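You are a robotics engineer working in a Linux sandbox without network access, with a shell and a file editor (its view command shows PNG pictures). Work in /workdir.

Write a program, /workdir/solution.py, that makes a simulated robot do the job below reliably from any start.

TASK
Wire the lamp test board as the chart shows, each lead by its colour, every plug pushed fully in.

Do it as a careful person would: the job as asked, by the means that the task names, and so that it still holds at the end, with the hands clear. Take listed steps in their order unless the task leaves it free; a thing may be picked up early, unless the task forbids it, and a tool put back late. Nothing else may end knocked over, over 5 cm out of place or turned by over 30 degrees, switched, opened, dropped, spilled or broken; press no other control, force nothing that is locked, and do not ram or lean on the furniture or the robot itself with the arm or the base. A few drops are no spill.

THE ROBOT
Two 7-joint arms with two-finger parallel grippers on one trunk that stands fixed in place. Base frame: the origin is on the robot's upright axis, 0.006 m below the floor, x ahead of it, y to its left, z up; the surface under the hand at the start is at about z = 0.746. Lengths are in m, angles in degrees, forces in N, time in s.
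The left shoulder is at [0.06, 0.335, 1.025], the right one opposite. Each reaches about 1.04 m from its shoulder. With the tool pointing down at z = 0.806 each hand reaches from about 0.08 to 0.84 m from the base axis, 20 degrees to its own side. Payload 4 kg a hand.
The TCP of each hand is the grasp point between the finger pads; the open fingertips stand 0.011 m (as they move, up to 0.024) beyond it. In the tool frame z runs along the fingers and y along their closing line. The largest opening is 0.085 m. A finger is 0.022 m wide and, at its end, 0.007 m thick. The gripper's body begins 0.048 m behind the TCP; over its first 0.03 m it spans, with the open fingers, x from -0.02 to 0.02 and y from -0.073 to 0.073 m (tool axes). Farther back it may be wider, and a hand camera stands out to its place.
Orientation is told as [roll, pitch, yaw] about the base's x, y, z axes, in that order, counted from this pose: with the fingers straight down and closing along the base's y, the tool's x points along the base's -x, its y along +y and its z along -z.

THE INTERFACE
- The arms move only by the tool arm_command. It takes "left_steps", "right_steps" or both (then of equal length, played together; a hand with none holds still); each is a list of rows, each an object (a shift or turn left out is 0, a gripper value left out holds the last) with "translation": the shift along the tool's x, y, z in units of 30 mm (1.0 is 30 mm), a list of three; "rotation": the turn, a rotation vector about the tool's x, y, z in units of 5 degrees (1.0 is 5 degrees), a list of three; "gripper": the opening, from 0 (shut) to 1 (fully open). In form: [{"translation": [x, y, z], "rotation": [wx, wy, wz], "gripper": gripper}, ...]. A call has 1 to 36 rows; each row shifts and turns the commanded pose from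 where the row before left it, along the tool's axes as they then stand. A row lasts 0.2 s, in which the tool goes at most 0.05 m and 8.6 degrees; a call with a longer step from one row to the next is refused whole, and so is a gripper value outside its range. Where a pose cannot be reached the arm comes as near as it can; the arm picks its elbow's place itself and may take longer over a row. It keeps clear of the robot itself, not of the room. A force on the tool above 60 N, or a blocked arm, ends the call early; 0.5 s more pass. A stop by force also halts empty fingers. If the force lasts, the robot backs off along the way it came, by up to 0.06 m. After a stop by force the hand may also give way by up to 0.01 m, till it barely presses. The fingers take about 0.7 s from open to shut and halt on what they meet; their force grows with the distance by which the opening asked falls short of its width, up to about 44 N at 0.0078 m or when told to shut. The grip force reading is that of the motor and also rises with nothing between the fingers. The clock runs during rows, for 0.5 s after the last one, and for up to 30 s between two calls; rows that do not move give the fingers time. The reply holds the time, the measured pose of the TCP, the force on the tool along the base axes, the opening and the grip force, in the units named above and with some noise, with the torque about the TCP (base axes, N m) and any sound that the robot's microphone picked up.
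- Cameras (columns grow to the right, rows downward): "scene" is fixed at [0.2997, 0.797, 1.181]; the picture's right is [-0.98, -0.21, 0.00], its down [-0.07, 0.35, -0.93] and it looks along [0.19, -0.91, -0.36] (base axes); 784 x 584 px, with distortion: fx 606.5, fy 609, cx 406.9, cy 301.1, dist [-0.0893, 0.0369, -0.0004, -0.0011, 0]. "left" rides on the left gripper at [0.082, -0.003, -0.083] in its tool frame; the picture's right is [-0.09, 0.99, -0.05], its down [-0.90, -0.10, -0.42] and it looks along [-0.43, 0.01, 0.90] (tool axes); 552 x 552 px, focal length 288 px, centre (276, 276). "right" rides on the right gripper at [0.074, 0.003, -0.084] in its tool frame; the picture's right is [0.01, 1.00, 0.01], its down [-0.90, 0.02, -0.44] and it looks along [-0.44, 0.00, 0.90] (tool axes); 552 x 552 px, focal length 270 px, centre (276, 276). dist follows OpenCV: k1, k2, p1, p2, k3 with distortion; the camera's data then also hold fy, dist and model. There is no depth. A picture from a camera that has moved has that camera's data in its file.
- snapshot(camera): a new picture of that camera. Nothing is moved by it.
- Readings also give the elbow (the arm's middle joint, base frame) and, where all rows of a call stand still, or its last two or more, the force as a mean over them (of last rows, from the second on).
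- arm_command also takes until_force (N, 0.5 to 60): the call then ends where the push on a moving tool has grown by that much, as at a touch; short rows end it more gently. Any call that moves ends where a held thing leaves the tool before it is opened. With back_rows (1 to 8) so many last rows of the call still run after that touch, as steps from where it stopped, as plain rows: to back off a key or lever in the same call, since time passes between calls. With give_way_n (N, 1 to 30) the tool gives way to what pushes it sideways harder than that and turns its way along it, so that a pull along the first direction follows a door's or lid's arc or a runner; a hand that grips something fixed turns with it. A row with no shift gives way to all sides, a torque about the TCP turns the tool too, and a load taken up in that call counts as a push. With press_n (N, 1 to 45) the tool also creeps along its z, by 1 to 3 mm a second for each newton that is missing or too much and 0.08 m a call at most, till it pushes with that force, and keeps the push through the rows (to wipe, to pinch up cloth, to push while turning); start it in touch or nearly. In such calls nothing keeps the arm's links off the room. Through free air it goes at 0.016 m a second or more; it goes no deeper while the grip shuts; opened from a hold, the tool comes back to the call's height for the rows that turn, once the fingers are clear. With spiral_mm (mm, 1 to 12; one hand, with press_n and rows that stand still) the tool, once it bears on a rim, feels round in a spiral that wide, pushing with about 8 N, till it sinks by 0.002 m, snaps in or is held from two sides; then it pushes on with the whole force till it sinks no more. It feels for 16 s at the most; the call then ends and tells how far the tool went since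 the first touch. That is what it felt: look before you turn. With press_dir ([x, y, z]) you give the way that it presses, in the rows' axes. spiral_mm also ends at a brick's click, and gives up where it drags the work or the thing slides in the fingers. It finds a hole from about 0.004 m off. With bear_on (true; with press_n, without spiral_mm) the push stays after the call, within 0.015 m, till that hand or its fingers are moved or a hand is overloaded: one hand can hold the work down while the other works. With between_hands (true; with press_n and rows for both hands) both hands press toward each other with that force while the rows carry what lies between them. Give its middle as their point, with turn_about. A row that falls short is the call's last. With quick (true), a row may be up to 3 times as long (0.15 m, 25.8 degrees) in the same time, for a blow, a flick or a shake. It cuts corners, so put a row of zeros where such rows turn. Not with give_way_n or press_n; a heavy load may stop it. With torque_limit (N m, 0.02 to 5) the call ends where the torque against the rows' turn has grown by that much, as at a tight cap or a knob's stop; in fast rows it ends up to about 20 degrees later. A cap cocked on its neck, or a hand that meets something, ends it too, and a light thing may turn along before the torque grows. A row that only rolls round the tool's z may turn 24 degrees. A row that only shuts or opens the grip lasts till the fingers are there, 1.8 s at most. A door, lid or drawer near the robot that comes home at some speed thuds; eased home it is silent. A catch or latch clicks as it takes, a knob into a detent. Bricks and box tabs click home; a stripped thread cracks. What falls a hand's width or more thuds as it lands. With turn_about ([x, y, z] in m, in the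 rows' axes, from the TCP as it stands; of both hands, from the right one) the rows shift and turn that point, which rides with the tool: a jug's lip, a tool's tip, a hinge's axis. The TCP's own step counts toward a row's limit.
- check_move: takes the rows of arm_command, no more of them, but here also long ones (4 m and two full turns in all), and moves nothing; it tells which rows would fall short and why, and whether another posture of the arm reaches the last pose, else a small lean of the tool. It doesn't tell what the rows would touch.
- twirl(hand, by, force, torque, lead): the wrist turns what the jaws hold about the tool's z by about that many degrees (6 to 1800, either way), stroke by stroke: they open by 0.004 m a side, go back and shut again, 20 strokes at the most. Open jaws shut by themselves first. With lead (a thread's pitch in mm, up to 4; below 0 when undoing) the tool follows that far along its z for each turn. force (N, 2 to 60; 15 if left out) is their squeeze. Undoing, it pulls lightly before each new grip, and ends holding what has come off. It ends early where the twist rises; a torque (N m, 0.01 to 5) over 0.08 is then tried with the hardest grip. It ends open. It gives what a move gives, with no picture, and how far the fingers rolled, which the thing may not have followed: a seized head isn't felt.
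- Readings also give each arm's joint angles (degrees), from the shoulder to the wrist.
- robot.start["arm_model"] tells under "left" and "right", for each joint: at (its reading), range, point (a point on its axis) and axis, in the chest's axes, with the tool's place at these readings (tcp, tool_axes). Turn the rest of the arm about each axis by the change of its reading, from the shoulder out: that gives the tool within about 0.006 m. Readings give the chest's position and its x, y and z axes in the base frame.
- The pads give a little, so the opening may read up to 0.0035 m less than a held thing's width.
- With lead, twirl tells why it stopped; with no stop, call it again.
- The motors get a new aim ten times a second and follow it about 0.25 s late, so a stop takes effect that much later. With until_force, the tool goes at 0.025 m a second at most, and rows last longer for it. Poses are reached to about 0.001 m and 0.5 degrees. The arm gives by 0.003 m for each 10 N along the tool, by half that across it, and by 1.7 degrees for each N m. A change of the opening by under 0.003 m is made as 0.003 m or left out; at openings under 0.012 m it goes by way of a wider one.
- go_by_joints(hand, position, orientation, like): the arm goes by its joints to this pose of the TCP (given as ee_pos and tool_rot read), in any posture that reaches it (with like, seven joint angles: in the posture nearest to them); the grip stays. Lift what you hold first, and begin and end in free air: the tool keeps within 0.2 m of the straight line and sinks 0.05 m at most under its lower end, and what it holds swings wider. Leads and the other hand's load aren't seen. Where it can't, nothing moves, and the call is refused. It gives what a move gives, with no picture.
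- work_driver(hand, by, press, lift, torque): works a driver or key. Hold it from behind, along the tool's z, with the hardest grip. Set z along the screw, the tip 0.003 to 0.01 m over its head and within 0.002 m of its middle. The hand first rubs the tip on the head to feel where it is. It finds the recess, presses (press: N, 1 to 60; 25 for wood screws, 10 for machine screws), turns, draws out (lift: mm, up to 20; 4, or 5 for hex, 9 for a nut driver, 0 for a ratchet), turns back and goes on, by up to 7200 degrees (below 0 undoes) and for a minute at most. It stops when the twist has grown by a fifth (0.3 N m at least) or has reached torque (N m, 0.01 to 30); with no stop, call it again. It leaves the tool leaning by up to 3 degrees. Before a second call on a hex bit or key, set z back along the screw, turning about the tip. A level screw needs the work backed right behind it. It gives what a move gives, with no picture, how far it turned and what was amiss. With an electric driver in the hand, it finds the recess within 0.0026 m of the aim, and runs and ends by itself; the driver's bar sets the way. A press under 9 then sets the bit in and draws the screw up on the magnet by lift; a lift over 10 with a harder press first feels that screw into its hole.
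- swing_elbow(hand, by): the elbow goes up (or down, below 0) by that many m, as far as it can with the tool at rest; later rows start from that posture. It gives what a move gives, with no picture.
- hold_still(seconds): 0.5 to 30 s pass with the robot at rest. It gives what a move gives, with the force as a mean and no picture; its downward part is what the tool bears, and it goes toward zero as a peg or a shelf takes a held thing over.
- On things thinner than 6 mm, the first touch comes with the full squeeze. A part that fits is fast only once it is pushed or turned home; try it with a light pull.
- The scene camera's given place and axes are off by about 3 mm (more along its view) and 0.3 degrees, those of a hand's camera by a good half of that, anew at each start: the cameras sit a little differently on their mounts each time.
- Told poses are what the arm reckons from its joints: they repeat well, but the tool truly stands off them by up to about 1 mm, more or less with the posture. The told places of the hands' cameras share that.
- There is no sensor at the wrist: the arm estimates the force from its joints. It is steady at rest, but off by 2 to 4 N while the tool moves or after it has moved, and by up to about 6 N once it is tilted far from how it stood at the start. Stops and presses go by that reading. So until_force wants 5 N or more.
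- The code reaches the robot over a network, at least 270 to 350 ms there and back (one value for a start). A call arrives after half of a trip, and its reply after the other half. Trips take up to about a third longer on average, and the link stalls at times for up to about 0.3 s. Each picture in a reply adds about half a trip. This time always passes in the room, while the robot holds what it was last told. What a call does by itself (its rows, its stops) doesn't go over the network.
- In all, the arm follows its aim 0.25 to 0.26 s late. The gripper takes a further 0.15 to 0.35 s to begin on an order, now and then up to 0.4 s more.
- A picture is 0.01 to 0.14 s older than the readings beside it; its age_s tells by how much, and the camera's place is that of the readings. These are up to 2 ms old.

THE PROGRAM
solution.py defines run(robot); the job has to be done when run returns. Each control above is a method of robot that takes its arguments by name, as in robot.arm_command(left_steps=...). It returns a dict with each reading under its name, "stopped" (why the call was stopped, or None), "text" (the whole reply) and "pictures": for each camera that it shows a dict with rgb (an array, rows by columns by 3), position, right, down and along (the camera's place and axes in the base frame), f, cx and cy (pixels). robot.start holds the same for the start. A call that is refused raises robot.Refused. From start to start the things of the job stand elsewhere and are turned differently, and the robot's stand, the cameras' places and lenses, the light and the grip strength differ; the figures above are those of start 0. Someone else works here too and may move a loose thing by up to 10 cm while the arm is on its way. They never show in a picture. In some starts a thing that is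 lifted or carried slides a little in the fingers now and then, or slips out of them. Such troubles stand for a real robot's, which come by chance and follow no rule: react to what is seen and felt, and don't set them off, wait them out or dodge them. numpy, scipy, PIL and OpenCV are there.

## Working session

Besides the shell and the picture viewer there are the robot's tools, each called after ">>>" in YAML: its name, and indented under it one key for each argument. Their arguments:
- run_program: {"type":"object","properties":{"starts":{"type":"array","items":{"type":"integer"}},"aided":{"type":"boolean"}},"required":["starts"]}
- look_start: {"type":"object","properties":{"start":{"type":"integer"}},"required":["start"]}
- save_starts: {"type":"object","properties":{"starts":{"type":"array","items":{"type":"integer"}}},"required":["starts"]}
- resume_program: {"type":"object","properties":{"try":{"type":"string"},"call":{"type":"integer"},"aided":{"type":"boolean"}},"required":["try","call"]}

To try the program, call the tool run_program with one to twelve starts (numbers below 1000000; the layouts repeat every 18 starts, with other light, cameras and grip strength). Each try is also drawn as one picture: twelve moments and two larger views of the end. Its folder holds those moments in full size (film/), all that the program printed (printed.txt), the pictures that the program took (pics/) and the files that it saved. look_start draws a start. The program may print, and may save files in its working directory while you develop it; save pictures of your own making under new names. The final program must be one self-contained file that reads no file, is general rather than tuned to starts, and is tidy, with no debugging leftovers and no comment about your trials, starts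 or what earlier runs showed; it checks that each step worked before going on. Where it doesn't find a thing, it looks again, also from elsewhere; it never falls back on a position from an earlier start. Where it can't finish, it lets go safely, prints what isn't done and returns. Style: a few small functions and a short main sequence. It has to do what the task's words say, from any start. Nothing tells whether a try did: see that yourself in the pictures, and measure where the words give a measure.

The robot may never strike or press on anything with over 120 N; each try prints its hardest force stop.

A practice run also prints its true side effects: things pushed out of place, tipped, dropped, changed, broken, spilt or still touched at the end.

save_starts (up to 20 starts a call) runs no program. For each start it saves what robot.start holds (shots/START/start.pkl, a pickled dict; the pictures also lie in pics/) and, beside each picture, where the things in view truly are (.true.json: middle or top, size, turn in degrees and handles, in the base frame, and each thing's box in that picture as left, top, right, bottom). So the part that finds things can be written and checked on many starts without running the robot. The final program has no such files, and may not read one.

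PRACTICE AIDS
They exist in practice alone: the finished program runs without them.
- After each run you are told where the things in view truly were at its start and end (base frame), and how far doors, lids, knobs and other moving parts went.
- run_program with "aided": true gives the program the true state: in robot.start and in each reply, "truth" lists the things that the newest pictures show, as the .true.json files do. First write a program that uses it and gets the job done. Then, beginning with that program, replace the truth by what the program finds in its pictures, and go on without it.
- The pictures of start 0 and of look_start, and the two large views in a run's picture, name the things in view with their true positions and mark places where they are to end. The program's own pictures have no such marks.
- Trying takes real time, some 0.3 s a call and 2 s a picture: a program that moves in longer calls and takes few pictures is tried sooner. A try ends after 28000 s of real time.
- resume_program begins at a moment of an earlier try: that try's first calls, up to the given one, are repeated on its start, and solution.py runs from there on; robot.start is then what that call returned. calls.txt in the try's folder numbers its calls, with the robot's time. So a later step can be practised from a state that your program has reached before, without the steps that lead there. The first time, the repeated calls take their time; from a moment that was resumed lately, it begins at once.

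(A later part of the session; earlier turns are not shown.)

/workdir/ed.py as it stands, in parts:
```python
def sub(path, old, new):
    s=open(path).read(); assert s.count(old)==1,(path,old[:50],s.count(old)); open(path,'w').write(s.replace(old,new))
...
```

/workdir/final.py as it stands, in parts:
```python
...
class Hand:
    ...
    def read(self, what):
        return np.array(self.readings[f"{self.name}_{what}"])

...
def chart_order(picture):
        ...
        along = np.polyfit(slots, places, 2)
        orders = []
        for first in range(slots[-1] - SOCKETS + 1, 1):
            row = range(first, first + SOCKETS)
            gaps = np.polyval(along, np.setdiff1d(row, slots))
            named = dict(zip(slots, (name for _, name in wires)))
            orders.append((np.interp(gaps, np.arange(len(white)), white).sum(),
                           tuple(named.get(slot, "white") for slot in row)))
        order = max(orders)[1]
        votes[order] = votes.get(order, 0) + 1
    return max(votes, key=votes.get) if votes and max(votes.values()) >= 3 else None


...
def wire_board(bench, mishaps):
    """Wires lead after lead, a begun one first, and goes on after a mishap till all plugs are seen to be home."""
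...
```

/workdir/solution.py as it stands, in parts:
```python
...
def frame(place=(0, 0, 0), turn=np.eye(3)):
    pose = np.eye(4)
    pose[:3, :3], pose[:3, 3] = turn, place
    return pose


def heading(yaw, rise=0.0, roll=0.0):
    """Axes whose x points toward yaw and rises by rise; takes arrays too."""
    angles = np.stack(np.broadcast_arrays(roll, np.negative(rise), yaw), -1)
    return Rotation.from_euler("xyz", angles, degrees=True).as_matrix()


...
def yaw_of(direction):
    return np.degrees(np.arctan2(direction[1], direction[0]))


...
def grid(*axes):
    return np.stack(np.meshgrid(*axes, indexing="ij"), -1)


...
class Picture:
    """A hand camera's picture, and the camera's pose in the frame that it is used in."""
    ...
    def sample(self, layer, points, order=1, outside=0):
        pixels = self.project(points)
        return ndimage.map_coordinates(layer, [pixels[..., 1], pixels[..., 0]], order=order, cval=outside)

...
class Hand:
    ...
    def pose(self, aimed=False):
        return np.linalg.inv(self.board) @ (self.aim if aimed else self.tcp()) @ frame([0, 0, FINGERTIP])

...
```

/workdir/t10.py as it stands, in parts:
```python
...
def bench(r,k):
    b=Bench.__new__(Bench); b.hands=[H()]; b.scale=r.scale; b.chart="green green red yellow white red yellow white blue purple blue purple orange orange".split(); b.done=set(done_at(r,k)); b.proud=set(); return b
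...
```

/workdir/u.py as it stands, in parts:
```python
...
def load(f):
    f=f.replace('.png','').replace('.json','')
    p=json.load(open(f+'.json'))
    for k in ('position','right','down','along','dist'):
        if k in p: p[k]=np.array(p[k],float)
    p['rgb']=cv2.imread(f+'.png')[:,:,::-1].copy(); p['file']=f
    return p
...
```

View /workdir/runs/027_start122/film.png

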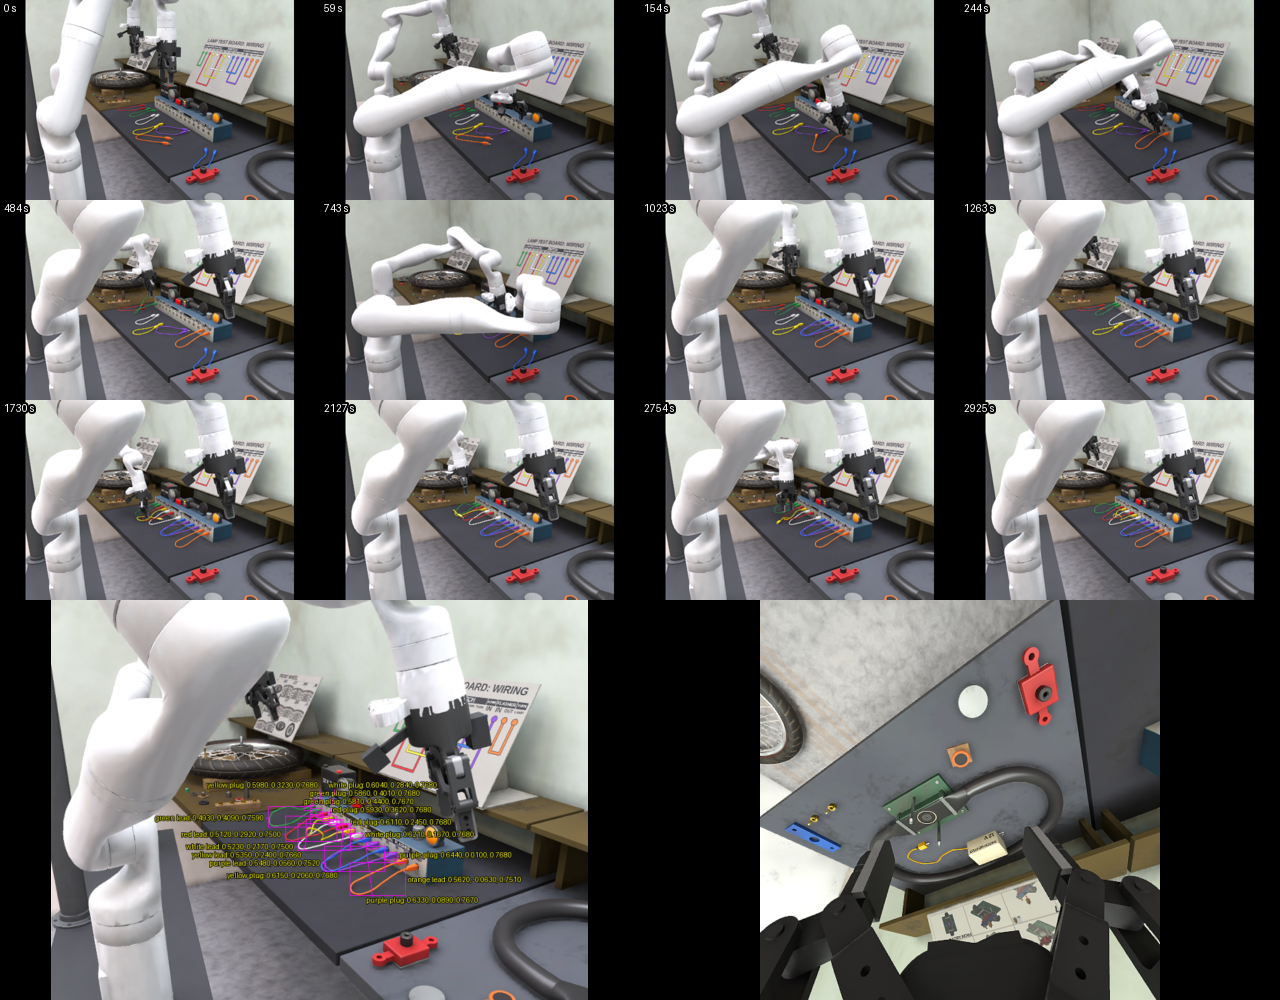

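```bash
cd /workdir && cat ed.py && grep -n "votes" src/*.py && sed -n '/^def get_bearings/,/^def survey/p' src/g_main.py && sed -n '/^def run/,$p' src/g_main.py && cat make_final.py && cat names.py
```

```text
def sub(path, old, new):
    s=open(path).read(); assert s.count(old)==1,(path,old[:50],s.count(old)); open(path,'w').write(s.replace(old,new))
def between(path, a, b, new):
    s=open(path).read(); i=s.index(a); j=s.index(b,i) if b else len(s); open(path,'w').write(s[:i]+new+s[j:])
A,B,C,D,E,F,G=['/workdir/src/'+n+'.py' for n in 'a_head b_board c_chart d_plugs e_grasp f_insert g_main'.split()]
src/c_chart.py:12:    votes = {}
src/c_chart.py:39:        votes[order] = votes.get(order, 0) + 1
src/c_chart.py:40:    return max(votes, key=votes.get) if votes and max(votes.values()) >= 3 else None
def get_bearings(bench):
    """Finds the board with both hands, till they agree on it, and reads the chart."""
    for hand in bench.hands:
        hand.park()
    for board, scale in board_guesses(bench.hands):
        scales = []
        for hand in bench.hands:
            hand.board = board
        for hand in bench.hands:
            hand.other.park()
            scales.append(calibrate(hand, scale))
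        if all(scales) and np.abs(hand.board - hand.other.board).max() < 0.02:
            bench.scale = np.mean(scales)
            _STATE["scale"] = bench.scale
            bench.chart = read_chart(bench.hand_for((-0.05, 0, 0)))
            return
    raise Trouble("the row of sockets was not found")


def survey(bench, colours):
def run(robot):
    bench, mishaps = Bench(robot), (Trouble, robot.Refused)
    try:
        get_bearings(bench)
        wire_board(bench, mishaps)
    except mishaps as trouble:
        print(trouble)
    for hand in bench.hands:
        with suppress(*mishaps):
            set_down(hand)
            hand.park()
    report(bench)
    log("END done", len(bench.done), "proud", bench.proud, dict(bench.setbacks), dict(bench.hands[0].heard))
"""Builds final.py: the sources without the logging lines."""
import glob,re,ast
s=''.join(open(f).read() for f in sorted(glob.glob('/workdir/src/[a-z]_*.py')))
s='\n'.join(l for l in s.split('\n') if not re.match(r'\s*(log\(|note\(|_STATE)',l))
s=re.sub(r'\n{4,}','\n\n\n',s).rstrip('\n')+'\n'
ast.parse(s); assert not re.search(r'\blog\(|\bnote\(|_STATE|\.index\b(?!\()',s)
open('/workdir/final.py','w').write(s); print(s.count('\n'),'lines; longest',max(map(len,s.split('\n'))))
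import ast,builtins,sys
src=open('solution.py').read(); t=ast.parse(src)
defined=set(dir(builtins))
for n in ast.walk(t):
    if isinstance(n,(ast.FunctionDef,ast.ClassDef)): defined.add(n.name)
    elif isinstance(n,ast.Name) and isinstance(n.ctx,ast.Store): defined.add(n.id)
    elif isinstance(n,ast.arg): defined.add(n.arg)
    elif isinstance(n,ast.alias): defined.add(n.asname or n.name)
    elif isinstance(n,ast.ExceptHandler): defined.add(n.name)
used={n.id for n in ast.walk(t) if isinstance(n,ast.Name) and isinstance(n.ctx,ast.Load)}|{n.attr for n in ast.walk(t) if isinstance(n,ast.Attribute)}
print('undefined',{n.id for n in ast.walk(t) if isinstance(n,ast.Name)}-defined)
print('unused',defined-used-set(dir(builtins))-{None,'_','__init__'})
```

```bash
cd /workdir && python3 - <<'E'
from ed import *
sub(C,"    votes = {}\n","    votes = Counter()\n")
sub(C,"""        order = max(orders)[1]
        votes[order] = votes.get(order, 0) + 1
""","""        votes[max(orders)[1]] += 1
""")
sub(G,"""        if all(scales) and np.abs(hand.board - hand.other.board).max() < 0.02:""",
      """        if all(scales) and np.ptp([hand.board for hand in bench.hands], axis=0).max() < 0.02:""")
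sub(G,"""        wire_board(bench, mishaps)
    except mishaps as trouble:
""","""        wire_board(bench, mishaps)
    except Exception as trouble:  # Whatever ends the job early, the hands let go safely.
""")
E
python3 make_final.py && cp final.py solution.py && python3 names.py && grep -nE "open\(|pickle|imwrite|truth|print\(" solution.py; python3 -m pyflakes solution.py 2>&1 | head; python3 -c "import solution"; rm -rf __pycache__; cp -r src src_028
python3 - <<'E'
import ast
t=ast.parse(open('/workdir/solution.py').read())
for f in ast.walk(t):
    if isinstance(f,ast.FunctionDef):
        st={n.id for n in ast.walk(f) if isinstance(n,ast.Name) and isinstance(n.ctx,ast.Store)}|{a.arg for a in f.args.args}
        ld={n.id for n in ast.walk(f) if isinstance(n,ast.Name) and isinstance(n.ctx,ast.Load)}
        if st-ld-{'_'}: print(f.name, st-ld-{'_'})
E
```

```text
1340 lines; longest 120
undefined set()
unused set()
1311:            print(trouble)
1323:        print("not done: no lead is plugged in")
1326:            print(f"not done: the {colour} plug is not fully in socket {index + 1} from the left")
1335:        print(trouble)
python3.13: No module named pyflakes
```

>>> run_program:
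  starts: [128,131,136,139,142,143,144,147,150,153,155,158]

```text
start 128: the program ran to its end; ended at 1700 s after 783 calls; force stops 0; side effects: none; picture: runs/028_start128/film.png
truly, at the start (base frame, m): red lead middle [0.377, 0.328, 0.745]; red plug middle [0.475, 0.358, 0.748], turned -78.0 degrees; red plug middle [0.467, 0.277, 0.748], turned -110.0 degrees; green lead middle [0.435, 0.277, 0.746]; green plug middle [0.538, 0.247, 0.748], turned -127.0 degrees; green plug middle [0.474, 0.181, 0.748], turned -137.0 degrees; white lead middle [0.422, 0.069, 0.745]; white plug middle [0.48, 0.138, 0.748], turned -83.0 degrees; white plug middle [0.527, 0.09, 0.748], turned -61.0 degrees; yellow lead middle [0.417, -0.054, 0.745]; yellow plug middle [0.509, 0.009, 0.748], turned -73.0 degrees; yellow plug middle [0.51, -0.116, 0.748], turned -103.0 degrees; purple lead middle [0.549, -0.063, 0.745]; purple plug middle [0.641, -0.027, 0.748], turned -117.0 degrees; purple plug middle [0.635, -0.123, 0.748], turned -78.0 degrees; orange lead middle [0.496, -0.21, 0.747]
truly, at the end (base frame, m): red lead middle [0.564, 0.069, 0.76]; red plug middle [0.654, 0.128, 0.778], turned -90.0 degrees; red plug middle [0.655, 0.008, 0.778], turned -90.0 degrees; green lead middle [0.562, 0.186, 0.761]; green plug middle [0.655, 0.208, 0.778], turned -90.0 degrees; green plug middle [0.655, 0.168, 0.778], turned -90.0 degrees; white lead middle [0.565, -0.016, 0.761]; white plug middle [0.655, 0.048, 0.778], turned -90.0 degrees; white plug middle [0.655, -0.072, 0.778], turned -90.0 degrees; yellow lead middle [0.567, 0.024, 0.763]; yellow plug middle [0.655, 0.088, 0.778], turned -90.0 degrees; yellow plug middle [0.655, -0.032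, 0.778], turned -90.0 degrees; purple lead middle [0.569, -0.2, 0.759]; purple plug middle [0.655, -0.152, 0.778], turned -90.0 degrees; purple plug middle [0.654, -0.232, 0.778], turned -90.0 degrees; orange lead middle [0.562, -0.294, 0.759]
the lead is caught
the fingers came down on something

start 131: the program ran to its end; ended at 1638 s after 741 calls; force stops 0; side effects: none; picture: runs/028_start131/film.png
truly, at the start (base frame, m): red lead middle [0.504, 0.156, 0.737]; red plug middle [0.598, 0.168, 0.74], turned -93.0 degrees; red plug middle [0.599, 0.133, 0.74], turned -106.0 degrees; green lead middle [0.435, 0.066, 0.737]; green plug middle [0.517, 0.106, 0.74], turned -107.0 degrees; green plug middle [0.538, 0.036, 0.74], turned -92.0 degrees; white lead middle [0.385, -0.066, 0.737]; white plug middle [0.46, -0.019, 0.74], turned -63.0 degrees; white plug middle [0.49, -0.059, 0.74], turned -77.0 degrees; yellow lead middle [0.441, -0.143, 0.74]; yellow plug middle [0.52, -0.144, 0.74], turned -115.0 degrees; yellow plug middle [0.537, -0.128, 0.741], turned -102.0 degrees; purple lead middle [0.374, -0.168, 0.737]; purple plug middle [0.439, -0.253, 0.74], turned -134.0 degrees; purple plug middle [0.372, -0.256, 0.74], turned -155.0 degrees; orange lead middle [0.362, -0.297, 0.737]
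truly, at the end (base frame, m): red lead middle [0.515, 0.056, 0.76]; red plug middle [0.605, 0.071, 0.769], turned -102.0 degrees; red plug middle [0.58, -0.043, 0.77], turned -103.0 degrees; green lead middle [0.525, 0.134, 0.755]; green plug middle [0.622, 0.148, 0.77], turned -103.0 degrees; green plug middle [0.613, 0.11, 0.77], turned -103.0 degrees; white lead middle [0.489, -0.038, 0.752]; white plug middle [0.588, -0.005, 0.77], turned -102.0 degrees; white plug middle [0.563, -0.119, 0.77], turned -103.0 degrees; yellow lead middle [0.494, -0.013, 0.754]; yellow plug middle [0.596, 0.033, 0.77], turned -102.0 degrees; yellow plug middle [0.571, -0.081, 0.77], turned -103.0 degrees; purple lead middle [0.448, -0.21, 0.755]; purple plug middle [0.528, -0.271, 0.77], turned -103.0 degrees; orange lead middle [0.425, -0.31, 0.753]; orange plug middle [0.52, -0.309, 0.77], turned -103.0 degrees
the purple plug has slid too far in the fingers

start 136: the program ran to its end; ended at 2386 s after 1032 calls; force stops 1, the hardest at 60 N; side effects: none; picture: runs/028_start136/film.png
truly, at the start (base frame, m): red lead middle [0.403, 0.443, 0.736]; red plug middle [0.496, 0.461, 0.739], turned -103.0 degrees; red plug middle [0.501, 0.421, 0.739], turned -87.0 degrees; green lead middle [0.442, 0.344, 0.736]; green plug middle [0.543, 0.357, 0.739], turned -90.0 degrees; green plug middle [0.528, 0.291, 0.739], turned -110.0 degrees; white lead middle [0.411, 0.153, 0.736]; white plug middle [0.479, 0.228, 0.739], turned -59.0 degrees; white plug middle [0.52, 0.149, 0.739], turned -80.0 degrees; yellow lead middle [0.402, 0.082, 0.736]; yellow plug middle [0.495, 0.132, 0.739], turned -72.0 degrees; yellow plug middle [0.499, 0.067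, 0.739], turned -79.0 degrees; purple lead middle [0.46, -0.023, 0.736]; purple plug middle [0.533, 0.03, 0.739], turned -72.0 degrees; purple plug middle [0.562, 0.005, 0.739], turned -66.0 degrees; orange lead middle [0.468, -0.117, 0.736]
truly, at the end (base frame, m): red lead middle [0.51, 0.273, 0.752]; red plug middle [0.585, 0.354, 0.771], turned -79.0 degrees; red plug middle [0.607, 0.231, 0.771], turned -80.0 degrees; green lead middle [0.476, 0.405, 0.765]; green plug middle [0.568, 0.436, 0.771], turned -79.0 degrees; green plug middle [0.576, 0.395, 0.771], turned -80.0 degrees; white lead middle [0.522, 0.193, 0.751]; white plug middle [0.622, 0.149, 0.771], turned -80.0 degrees; yellow lead middle [0.512, 0.242, 0.759]; yellow plug middle [0.615, 0.19, 0.771], turned -80.0 degrees; purple lead middle [0.553, 0.009, 0.752]; purple plug middle [0.637, 0.067, 0.771], turned -79.0 degrees; purple plug middle [0.652, -0.015, 0.771], turned -80.0 degrees; orange lead middle [0.572, -0.093, 0.753]; orange plug middle [0.661, -0.056, 0.771], turned -80.0 degrees; orange plug middle [0.668, -0.097, 0.771], turned -79.0 degrees
the green plug did not snap in
the lead is caught
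the lead is caught

start 139: the program ran to its end; ended at 1621 s after 726 calls; force stops 0; side effects: none; picture: runs/028_start139/film.png
truly, at the start (base frame, m): red lead middle [0.357, 0.314, 0.735]; red plug middle [0.454, 0.255, 0.738], turned -133.0 degrees; red plug middle [0.356, 0.212, 0.738], turned -158.0 degrees; green lead middle [0.355, 0.126, 0.735]; green plug middle [0.456, 0.081, 0.739], turned -129.0 degrees; green plug middle [0.379, 0.031, 0.738], turned -134.0 degrees; white lead middle [0.428, 0.087, 0.736]; white plug middle [0.515, 0.081, 0.738], turned -110.0 degrees; white plug middle [0.521, 0.049, 0.738], turned -97.0 degrees; yellow lead middle [0.404, -0.027, 0.735]; yellow plug middle [0.523, -0.057, 0.738], turned -108.0 degrees; yellow plug middle [0.434, -0.108, 0.738], turned -133.0 degrees; purple lead middle [0.407, -0.188, 0.735]; purple plug middle [0.485, -0.128, 0.738], turned -66.0 degrees; purple plug middle [0.504, -0.17, 0.738], turned -66.0 degrees; orange lead middle [0.37, -0.258, 0.735]
truly, at the end (base frame, m): red lead middle [0.457, 0.112, 0.752]; red plug middle [0.543, 0.181, 0.769], turned -85.0 degrees; red plug middle [0.553, 0.06, 0.769], turned -86.0 degrees; green lead middle [0.442, 0.243, 0.764]; green plug middle [0.536, 0.262, 0.769], turned -86.0 degrees; green plug middle [0.539, 0.221, 0.769], turned -86.0 degrees; white lead middle [0.465, 0.037, 0.75]; white plug middle [0.55, 0.1, 0.769], turned -85.0 degrees; white plug middle [0.559, -0.021, 0.769], turned -86.0 degrees; yellow lead middle [0.461, 0.071, 0.753]; yellow plug middle [0.546, 0.141, 0.769], turned -85.0 degrees; yellow plug middle [0.556, 0.02, 0.769], turned -86.0 degrees; purple lead middle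 [0.475, -0.149, 0.751]; purple plug middle [0.564, -0.102, 0.769], turned -86.0 degrees; purple plug middle [0.571, -0.182, 0.769], turned -86.0 degrees; orange lead middle [0.482, -0.249, 0.751]
the lead is caught

start 142: the program ran to its end; ended at 1621 s after 701 calls; force stops 0; side effects: none; picture: runs/028_start142/film.png
truly, at the start (base frame, m): red lead middle [0.512, 0.281, 0.743]; red plug middle [0.591, 0.354, 0.746], turned -66.0 degrees; red plug middle [0.616, 0.251, 0.746], turned -88.0 degrees; green lead middle [0.487, 0.167, 0.743]; green plug middle [0.59, 0.192, 0.746], turned -86.0 degrees; green plug middle [0.574, 0.143, 0.746], turned -85.0 degrees; white lead middle [0.526, 0.006, 0.743]; white plug middle [0.579, 0.084, 0.746], turned -55.0 degrees; white plug middle [0.63, 0.032, 0.746], turned -72.0 degrees; yellow lead middle [0.541, -0.086, 0.744]; yellow plug middle [0.576, -0.001, 0.746], turned -41.0 degrees; yellow plug middle [0.616, -0.016, 0.746], turned -37.0 degrees; purple lead middle [0.549, -0.152, 0.743]; purple plug middle [0.63, -0.103, 0.746], turned -75.0 degrees; purple plug middle [0.639, -0.12, 0.746], turned -55.0 degrees; orange lead middle [0.499, -0.228, 0.743]
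truly, at the end (base frame, m): red lead middle [0.603, 0.114, 0.759]; red plug middle [0.698, 0.166, 0.776], turned -94.0 degrees; red plug middle [0.688, 0.047, 0.776], turned -95.0 degrees; green lead middle [0.61, 0.232, 0.759]; green plug middle [0.704, 0.245, 0.776], turned -95.0 degrees; green plug middle [0.701, 0.205, 0.776], turned -94.0 degrees; white lead middle [0.596, 0.032, 0.765]; white plug middle [0.691, 0.086, 0.776], turned -94.0 degrees; white plug middle [0.682, -0.032, 0.776], turned -95.0 degrees; yellow lead middle [0.599, 0.073, 0.764]; yellow plug middle [0.695, 0.126, 0.776], turned -94.0 degrees; yellow plug middle [0.684, 0.007, 0.776], turned -95.0 degrees; purple lead middle [0.58, -0.143, 0.759]; purple plug middle [0.676, -0.112, 0.776], turned -94.0 degrees; purple plug middle [0.669, -0.191, 0.776], turned -95.0 degrees; orange lead middle [0.572, -0.243, 0.759]

start 143: the program ran to its end; ended at 1608 s after 723 calls; force stops 0; side effects: none; picture: runs/028_start143/film.png
truly, at the start (base frame, m): red lead middle [0.3, 0.321, 0.736]; red plug middle [0.399, 0.339, 0.74], turned -80.0 degrees; red plug middle [0.38, 0.256, 0.74], turned -116.0 degrees; green lead middle [0.346, 0.225, 0.736]; green plug middle [0.446, 0.238, 0.74], turned -93.0 degrees; green plug middle [0.437, 0.215, 0.74], turned -80.0 degrees; white lead middle [0.454, 0.164, 0.736]; white plug middle [0.55, 0.2, 0.74], turned -89.0 degrees; white plug middle [0.542, 0.098, 0.74], turned -114.0 degrees; yellow lead middle [0.399, 0.051, 0.736]; yellow plug middle [0.491, 0.062, 0.74], turned -100.0 degrees; yellow plug middle [0.495, 0.04, 0.74], turned -81.0 degrees; purple lead middle [0.476, -0.011, 0.736]; purple plug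 middle [0.57, 0.008, 0.74], turned -91.0 degrees; purple plug middle [0.572, -0.016, 0.74], turned -79.0 degrees; orange lead middle [0.468, -0.173, 0.736]
truly, at the end (base frame, m): red lead middle [0.491, 0.271, 0.752]; red plug middle [0.577, 0.336, 0.77], turned -85.0 degrees; red plug middle [0.586, 0.216, 0.77], turned -86.0 degrees; green lead middle [0.479, 0.391, 0.753]; green plug middle [0.571, 0.416, 0.77], turned -86.0 degrees; green plug middle [0.574, 0.376, 0.77], turned -86.0 degrees; white lead middle [0.499, 0.19, 0.75]; white plug middle [0.583, 0.256, 0.77], turned -86.0 degrees; white plug middle [0.592, 0.137, 0.77], turned -86.0 degrees; yellow lead middle [0.494, 0.23, 0.755]; yellow plug middle [0.58, 0.296, 0.77], turned -86.0 degrees; yellow plug middle [0.589, 0.177, 0.77], turned -86.0 degrees; purple lead middle [0.508, 0.01, 0.752]; purple plug middle [0.597, 0.056, 0.77], turned -86.0 degrees; purple plug middle [0.603, -0.023, 0.77], turned -86.0 degrees; orange lead middle [0.514, -0.091, 0.752]
the lead is caught

start 144: the program ran to its end; ended at 1778 s after 788 calls; force stops 0; side effects: none; picture: runs/028_start144/film.png
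truly, at the start (base frame, m): red lead middle [0.382, 0.307, 0.749]; red plug middle [0.475, 0.292, 0.752], turned -127.0 degrees; red plug middle [0.464, 0.247, 0.752], turned -101.0 degrees; green lead middle [0.406, 0.221, 0.752]; green plug middle [0.497, 0.163, 0.752], turned -134.0 degrees; green plug middle [0.438, 0.133, 0.752], turned -134.0 degrees; white lead middle [0.426, 0.131, 0.749]; white plug middle [0.514, 0.086, 0.752], turned -130.0 degrees; white plug middle [0.484, 0.051, 0.752], turned -130.0 degrees; yellow lead middle [0.375, -0.035, 0.75]; yellow plug middle [0.473, -0.007, 0.752], turned -83.0 degrees; yellow plug middle [0.469, -0.049, 0.752], turned -84.0 degrees; purple lead middle [0.365, -0.087, 0.75]; purple plug middle [0.462, -0.1, 0.752], turned -112.0 degrees; purple plug middle [0.447, -0.144, 0.752], turned -111.0 degrees; orange lead middle [0.348, -0.197, 0.749]
truly, at the end (base frame, m): red lead middle [0.482, 0.055, 0.766]; red plug middle [0.575, 0.112, 0.783], turned -92.0 degrees; red plug middle [0.571, -0.011, 0.783], turned -92.0 degrees; green lead middle [0.484, 0.18, 0.765]; green plug middle [0.578, 0.195, 0.783], turned -92.0 degrees; green plug middle [0.577, 0.153, 0.783], turned -92.0 degrees; white lead middle [0.482, -0.027, 0.764]; white plug middle [0.573, 0.03, 0.783], turned -92.0 degrees; white plug middle [0.57, -0.094, 0.783], turned -92.0 degrees; yellow lead middle [0.484, 0.006, 0.767]; yellow plug middle [0.575, 0.071, 0.783], turned -92.0 degrees; yellow plug middle [0.57, -0.053, 0.783], turned -92.0 degrees; purple lead middle [0.488, -0.23, 0.769]; purple plug middle [0.564, -0.259, 0.783], turned -90.0 degrees; purple plug middle [0.566, -0.176, 0.783], turned -92.0 degrees; orange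 lead middle [0.469, -0.323, 0.765]
no purple plug could be taken

start 147: the program ran to its end; ended at 1695 s after 724 calls; force stops 0; side effects: none; picture: runs/028_start147/film.png
truly, at the start (base frame, m): red lead middle [0.455, 0.456, 0.739]; red plug middle [0.55, 0.528, 0.742], turned -65.0 degrees; red plug middle [0.542, 0.386, 0.742], turned -99.0 degrees; green lead middle [0.427, 0.275, 0.739]; green plug middle [0.533, 0.274, 0.742], turned -99.0 degrees; green plug middle [0.507, 0.224, 0.742], turned -107.0 degrees; white lead middle [0.451, 0.332, 0.739]; white plug middle [0.539, 0.332, 0.742], turned -117.0 degrees; white plug middle [0.551, 0.301, 0.742], turned -97.0 degrees; yellow lead middle [0.476, 0.138, 0.739]; yellow plug middle [0.563, 0.179, 0.742], turned -90.0 degrees; yellow plug middle [0.578, 0.128, 0.742], turned -83.0 degrees; purple lead middle [0.447, 0.039, 0.739]; purple plug middle [0.544, 0.081, 0.742], turned -78.0 degrees; purple plug middle [0.529, 0.039, 0.742], turned -47.0 degrees; orange lead middle [0.445, -0.083, 0.739]
truly, at the end (base frame, m): red lead middle [0.505, 0.288, 0.756]; red plug middle [0.588, 0.358, 0.773], turned -83.0 degrees; red plug middle [0.603, 0.235, 0.774], turned -83.0 degrees; green lead middle [0.489, 0.404, 0.756]; green plug middle [0.579, 0.44, 0.773], turned -83.0 degrees; green plug middle [0.584, 0.399, 0.773], turned -83.0 degrees; white lead middle [0.515, 0.211, 0.764]; white plug middle [0.597, 0.276, 0.774], turned -83.0 degrees; white plug middle [0.613, 0.153, 0.774], turned -84.0 degrees; yellow lead middle [0.543, 0.215, 0.762]; yellow plug middle [0.594, 0.316, 0.773], turned -82.0 degrees; yellow plug middle [0.608, 0.194, 0.773],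 turned -83.0 degrees; purple lead middle [0.535, 0.022, 0.755]; purple plug middle [0.623, 0.07, 0.773], turned -83.0 degrees; purple plug middle [0.632, -0.012, 0.773], turned -83.0 degrees; orange lead middle [0.546, -0.079, 0.755]
the white plug did not stay in

start 150: the program ran to its end; ended at 1658 s after 750 calls; force stops 0; side effects: none; picture: runs/028_start150/film.png
truly, at the start (base frame, m): red lead middle [0.292, 0.31, 0.743]; red plug middle [0.36, 0.363, 0.747], turned -84.0 degrees; red plug middle [0.381, 0.354, 0.747], turned -49.0 degrees; green lead middle [0.408, 0.237, 0.748]; green plug middle [0.441, 0.347, 0.747], turned -43.0 degrees; green plug middle [0.524, 0.211, 0.747], turned -103.0 degrees; white lead middle [0.385, 0.179, 0.745]; white plug middle [0.466, 0.2, 0.747], turned -107.0 degrees; white plug middle [0.488, 0.173, 0.747], turned -84.0 degrees; yellow lead middle [0.445, 0.13, 0.745]; yellow plug middle [0.54, 0.092, 0.747], turned -124.0 degrees; yellow plug middle [0.513, 0.073, 0.747], turned -113.0 degrees; purple lead middle [0.419, -0.068, 0.743]; purple plug middle [0.502, -0.014, 0.747], turned -60.0 degrees; purple plug middle [0.506, -0.038, 0.747], turned -58.0 degrees; orange lead middle [0.34, -0.056, 0.743]
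truly, at the end (base frame, m): red lead middle [0.443, 0.273, 0.762]; red plug middle [0.496, 0.182, 0.776], turned -93.0 degrees; red plug middle [0.5, 0.3, 0.777], turned -91.0 degrees; green lead middle [0.409, 0.348, 0.76]; green plug middle [0.501, 0.379, 0.776], turned -92.0 degrees; green plug middle [0.501, 0.34, 0.776], turned -92.0 degrees; white lead middle [0.405, 0.164, 0.761]; white plug middle [0.497, 0.221, 0.776], turned -92.0 degrees; white plug middle [0.493, 0.103, 0.777], turned -92.0 degrees; yellow lead middle [0.406, 0.216, 0.772]; yellow plug middle [0.497, 0.261, 0.776], turned -92.0 degrees; yellow plug middle [0.494, 0.143, 0.776], turned -92.0 degrees; purple lead middle [0.397, -0.009, 0.759]; purple plug middle [0.49, 0.024, 0.776], turned -92.0 degrees; purple plug middle [0.487, -0.054, 0.776], turned -92.0 degrees; orange lead middle [0.396, -0.109, 0.76]
the lead is caught

start 153: the program ran to its end; ended at 2021 s after 922 calls; force stops 0; side effects: none; picture: runs/028_start153/film.png
truly, at the start (base frame, m): red lead middle [0.424, 0.329, 0.744]; red plug middle [0.502, 0.372, 0.747], turned -101.0 degrees; red plug middle [0.53, 0.306, 0.747], turned -96.0 degrees; green lead middle [0.435, 0.255, 0.744]; green plug middle [0.535, 0.24, 0.747], turned -108.0 degrees; green plug middle [0.518, 0.219, 0.747], turned -103.0 degrees; white lead middle [0.415, 0.172, 0.744]; white plug middle [0.516, 0.151, 0.747], turned -110.0 degrees; white plug middle [0.491, 0.127, 0.747], turned -101.0 degrees; yellow lead middle [0.436, 0.098, 0.744]; yellow plug middle [0.535, 0.077, 0.747], turned -131.0 degrees; yellow plug middle [0.505, 0.042, 0.747], turned -131.0 degrees; purple lead middle [0.351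, 0.03, 0.744]; purple plug middle [0.445, 0.002, 0.747], turned -119.0 degrees; purple plug middle [0.424, -0.035, 0.747], turned -122.0 degrees; orange lead middle [0.399, -0.066, 0.744]
truly, at the end (base frame, m): red lead middle [0.396, 0.091, 0.765]; red plug middle [0.462, 0.182, 0.777], turned -74.0 degrees; red plug middle [0.495, 0.067, 0.777], turned -74.0 degrees; green lead middle [0.357, 0.211, 0.757]; green plug middle [0.44, 0.259, 0.777], turned -74.0 degrees; green plug middle [0.45, 0.22, 0.777], turned -74.0 degrees; white lead middle [0.414, 0.026, 0.766]; white plug middle [0.485, 0.106, 0.777], turned -74.0 degrees; white plug middle [0.519, -0.009, 0.777], turned -74.0 degrees; yellow lead middle [0.407, 0.078, 0.767]; yellow plug middle [0.473, 0.144, 0.777], turned -74.0 degrees; yellow plug middle [0.507, 0.029, 0.777], turned -74.0 degrees; purple lead middle [0.463, -0.151, 0.76]; purple plug middle [0.54, -0.086, 0.777], turned -73.0 degrees; purple plug middle [0.563, -0.162, 0.777], turned -74.0 degrees; orange lead middle [0.492, -0.247, 0.76]
the lead is caught
the fingers came down on something
the white plug has slid too far in the fingers
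the white plug has slid too far in the fingers

start 155: the program ran to its end; ended at 1809 s after 819 calls; force stops 0; side effects: none; picture: runs/028_start155/film.png
truly, at the start (base frame, m): red lead middle [0.449, 0.348, 0.745]; red plug middle [0.536, 0.318, 0.748], turned -131.0 degrees; red plug middle [0.517, 0.274, 0.748], turned -148.0 degrees; green lead middle [0.438, 0.232, 0.746]; green plug middle [0.52, 0.204, 0.748], turned -122.0 degrees; green plug middle [0.532, 0.211, 0.749], turned -121.0 degrees; white lead middle [0.499, 0.058, 0.746]; white plug middle [0.567, 0.107, 0.748], turned -44.0 degrees; white plug middle [0.6, 0.069, 0.748], turned -50.0 degrees; yellow lead middle [0.41, -0.038, 0.746]; yellow plug middle [0.504, -0.054, 0.749], turned -103.0 degrees; yellow plug middle [0.502, -0.033, 0.748], turned -80.0 degrees; purple lead middle [0.509, 0.008, 0.745]; purple plug middle [0.6, -0.029, 0.748], turned -125.0 degrees; purple plug middle [0.574, -0.066, 0.748], turned -126.0 degrees; orange lead middle [0.454, -0.175, 0.745]
truly, at the end (base frame, m): red lead middle [0.566, 0.129, 0.764]; red plug middle [0.661, 0.198, 0.778], turned -98.0 degrees; red plug middle [0.644, 0.079, 0.778], turned -99.0 degrees; green lead middle [0.583, 0.253, 0.762]; green plug middle [0.668, 0.238, 0.778], turned -99.0 degrees; green plug middle [0.674, 0.277, 0.778], turned -98.0 degrees; white lead middle [0.559, 0.089, 0.76]; white plug middle [0.65, 0.119, 0.778], turned -98.0 degrees; white plug middle [0.63, 0.0, 0.778], turned -99.0 degrees; yellow lead middle [0.559, 0.102, 0.768]; yellow plug middle [0.638, 0.04, 0.778], turned 81.0 degrees; yellow plug middle [0.655, 0.159, 0.778], turned 80.0 degrees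; purple lead middle [0.522, -0.105, 0.76]; purple plug middle [0.619, -0.079, 0.778], turned -98.0 degrees; purple plug middle [0.607, -0.159, 0.778], turned -99.0 degrees; orange lead middle [0.505, -0.205, 0.761]
no yellow plug could be taken

start 158: the program ran to its end; ended at 1565 s after 672 calls; force stops 0; side effects: none; picture: runs/028_start158/film.png
truly, at the start (base frame, m): red lead middle [0.418, 0.5, 0.734]; red plug middle [0.521, 0.526, 0.738], turned -90.0 degrees; red plug middle [0.503, 0.465, 0.738], turned -76.0 degrees; green lead middle [0.455, 0.391, 0.734]; green plug middle [0.536, 0.439, 0.738], turned -71.0 degrees; green plug middle [0.553, 0.395, 0.738], turned -101.0 degrees; white lead middle [0.454, 0.267, 0.734]; white plug middle [0.519, 0.311, 0.738], turned -73.0 degrees; white plug middle [0.549, 0.315, 0.738], turned -49.0 degrees; yellow lead middle [0.423, 0.141, 0.734]; yellow plug middle [0.529, 0.178, 0.738], turned -78.0 degrees; yellow plug middle [0.495, 0.156, 0.738], turned -55.0 degrees; purple lead middle [0.522, 0.102, 0.737]; purple plug middle [0.624, 0.109, 0.738], turned -126.0 degrees; purple plug middle [0.591, 0.04, 0.738], turned -76.0 degrees; orange lead middle [0.413, 0.046, 0.734]
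truly, at the end (base frame, m): red lead middle [0.512, 0.291, 0.748]; red plug middle [0.59, 0.361, 0.768], turned -81.0 degrees; red plug middle [0.609, 0.244, 0.768], turned -81.0 degrees; green lead middle [0.494, 0.396, 0.748]; green plug middle [0.579, 0.44, 0.768], turned -81.0 degrees; green plug middle [0.585, 0.401, 0.768], turned -81.0 degrees; white lead middle [0.523, 0.216, 0.75]; white plug middle [0.603, 0.283, 0.768], turned -81.0 degrees; white plug middle [0.621, 0.166, 0.768], turned -82.0 degrees; yellow lead middle [0.532, 0.238, 0.759]; yellow plug middle [0.615, 0.205, 0.768], turned -82.0 degrees; yellow plug middle [0.597, 0.322, 0.768], turned -80.0 degrees; purple lead middle [0.549, 0.054, 0.753]; purple plug middle [0.633, 0.088, 0.768], turned -82.0 degrees; purple plug middle [0.646, 0.01, 0.768], turned -81.0 degrees; orange lead middle [0.562, -0.063, 0.75]
```

```bash
cd /workdir && ls runs/028_start155/pics | tail -6 && cat runs/028_start155/pics/$(ls runs/028_start155/pics | grep json | tail -1) | head -40; tail -5 runs/028_start155/calls.txt; cat vp.py | head -30
```

```text
880_right.json
880_right.png
882_right.json
882_right.png
884_right.json
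884_right.png
{"position": [0.5782, -0.2554, 1.0368], "right": [0.2344, 0.9717, -0.0294], "down": [0.8686, -0.1957, 0.4553], "along": [0.4367, -0.1322, -0.8899], "f": 281.6, "cx": 276.0, "cy": 276.0, "age_s": 0.045}815 1796.8 s arm_command
816 1797.1 s snapshot
817 1798.7 s arm_command
818 1799.0 s snapshot
819 1808.4 s go_by_joints
"""vp.py run i,j,k [cols]: those pictures with the fitted plugs of their notes"""
from off import *
r=Run(sys.argv[1]); ims=[]
for i in map(int,sys.argv[2].split(',')):
    p=r[i]; im=bgr(p)
    for n in r.state['notes']:
        if n[0]=='scan' and n[1]<=i<n[1]+3:
            for q in n[4]: draw_plug(im,p,q,r.scale)
        if n[0]=='held' and n[1]==i: draw_plug(im,p,n[4],r.scale)
        if n[0]=='gap' and n[1]==i: draw_plug(im,p,n[3],r.scale)
        if n[0]=='grasp' and n[1]==i:
            c,pose,op,t=n[3]
            for s in(1,-1):
                pts=p.project(out_of(pose,[[a*HALF_FINGER,s*(op/2+b*FINGER_END),0] for a,b in[(1,0),(1,1),(-1,1),(-1,0)]]))
                cv2.polylines(im,[np.int32(pts)],True,(0,255,0),1)
    cv2.putText(im,str(i),(2,16),0,0.6,(0,255,255),2);ims.append(im[:400])
mont(ims,'v/a.png',int(sys.argv[3]) if len(sys.argv)>3 else 3,1)
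```

```bash
cd /workdir && cat > row.py <<'E'
"""Top-down strips of the socket row from the last nine pictures; the frame comes from two true plug places."""
import sys,glob,json,cv2,numpy as np
sys.dont_write_bytecode=True
from solution import *
T={128:([0.655,0.208,0.778],[0.654,-0.232,0.778]),131:([0.622,0.148,0.77],[0.528,-0.271,0.77]),136:([0.568,0.436,0.771],[0.652,-0.015,0.771]),
139:([0.536,0.262,0.769],[0.571,-0.182,0.769]),142:([0.704,0.245,0.776],[0.669,-0.191,0.776]),143:([0.571,0.416,0.77],[0.603,-0.023,0.77]),
144:([0.578,0.195,0.783],[0.564,-0.259,0.783]),147:([0.579,0.44,0.773],[0.632,-0.012,0.773]),150:([0.501,0.379,0.776],[0.487,-0.054,0.776]),
153:([0.44,0.259,0.777],[0.563,-0.162,0.777]),155:([0.674,0.277,0.778],[0.607,-0.159,0.778]),158:([0.579,0.44,0.768],[0.646,0.01,0.768])}
out=[]
for s in map(int,sys.argv[1:]):
    a,b=map(np.array,T[s]); sp=(a-b)/11; mid=a-6.5*sp
    F=frame(mid,heading(yaw_of(sp)-90))
    fs=sorted(glob.glob(f'runs/028_start{s}/pics/*.png'),key=lambda f:int(f.split('/')[-1].split('_')[0]))[-9:]
    ps=[]
    for f in fs:
        d=json.load(open(f[:-3]+'json')); d['rgb']=cv2.imread(f)[...,::-1]; p=Picture(d); p.pose=np.linalg.inv(F)@p.told; ps.append(p)
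    g=grid(np.arange(0.035,-0.06,-0.0004),np.arange(0.31,-0.31,-0.0004),[0.004])[:,:,0]
    near=np.argmin([abs(g[...,1]-p.pose[1,3]) for p in ps],0)
    im=np.zeros(g.shape)
    for i,p in enumerate(ps):
        for c in range(3): im[...,2-c][near==i]=p.sample(p.rgb[...,c],g[near==i],order=3)
    im=np.uint8(np.clip(im,0,255)).copy(); cv2.putText(im,str(s),(3,20),0,0.7,(0,255,255),2); out.append(im)
cv2.imwrite('v/a.png',np.vstack(out))
E
python3 row.py 128 131 136 139 142 143 && cp v/a.png v/b.png && python3 row.py 144 147 150 153 155 158
```

```text
(no output)
```

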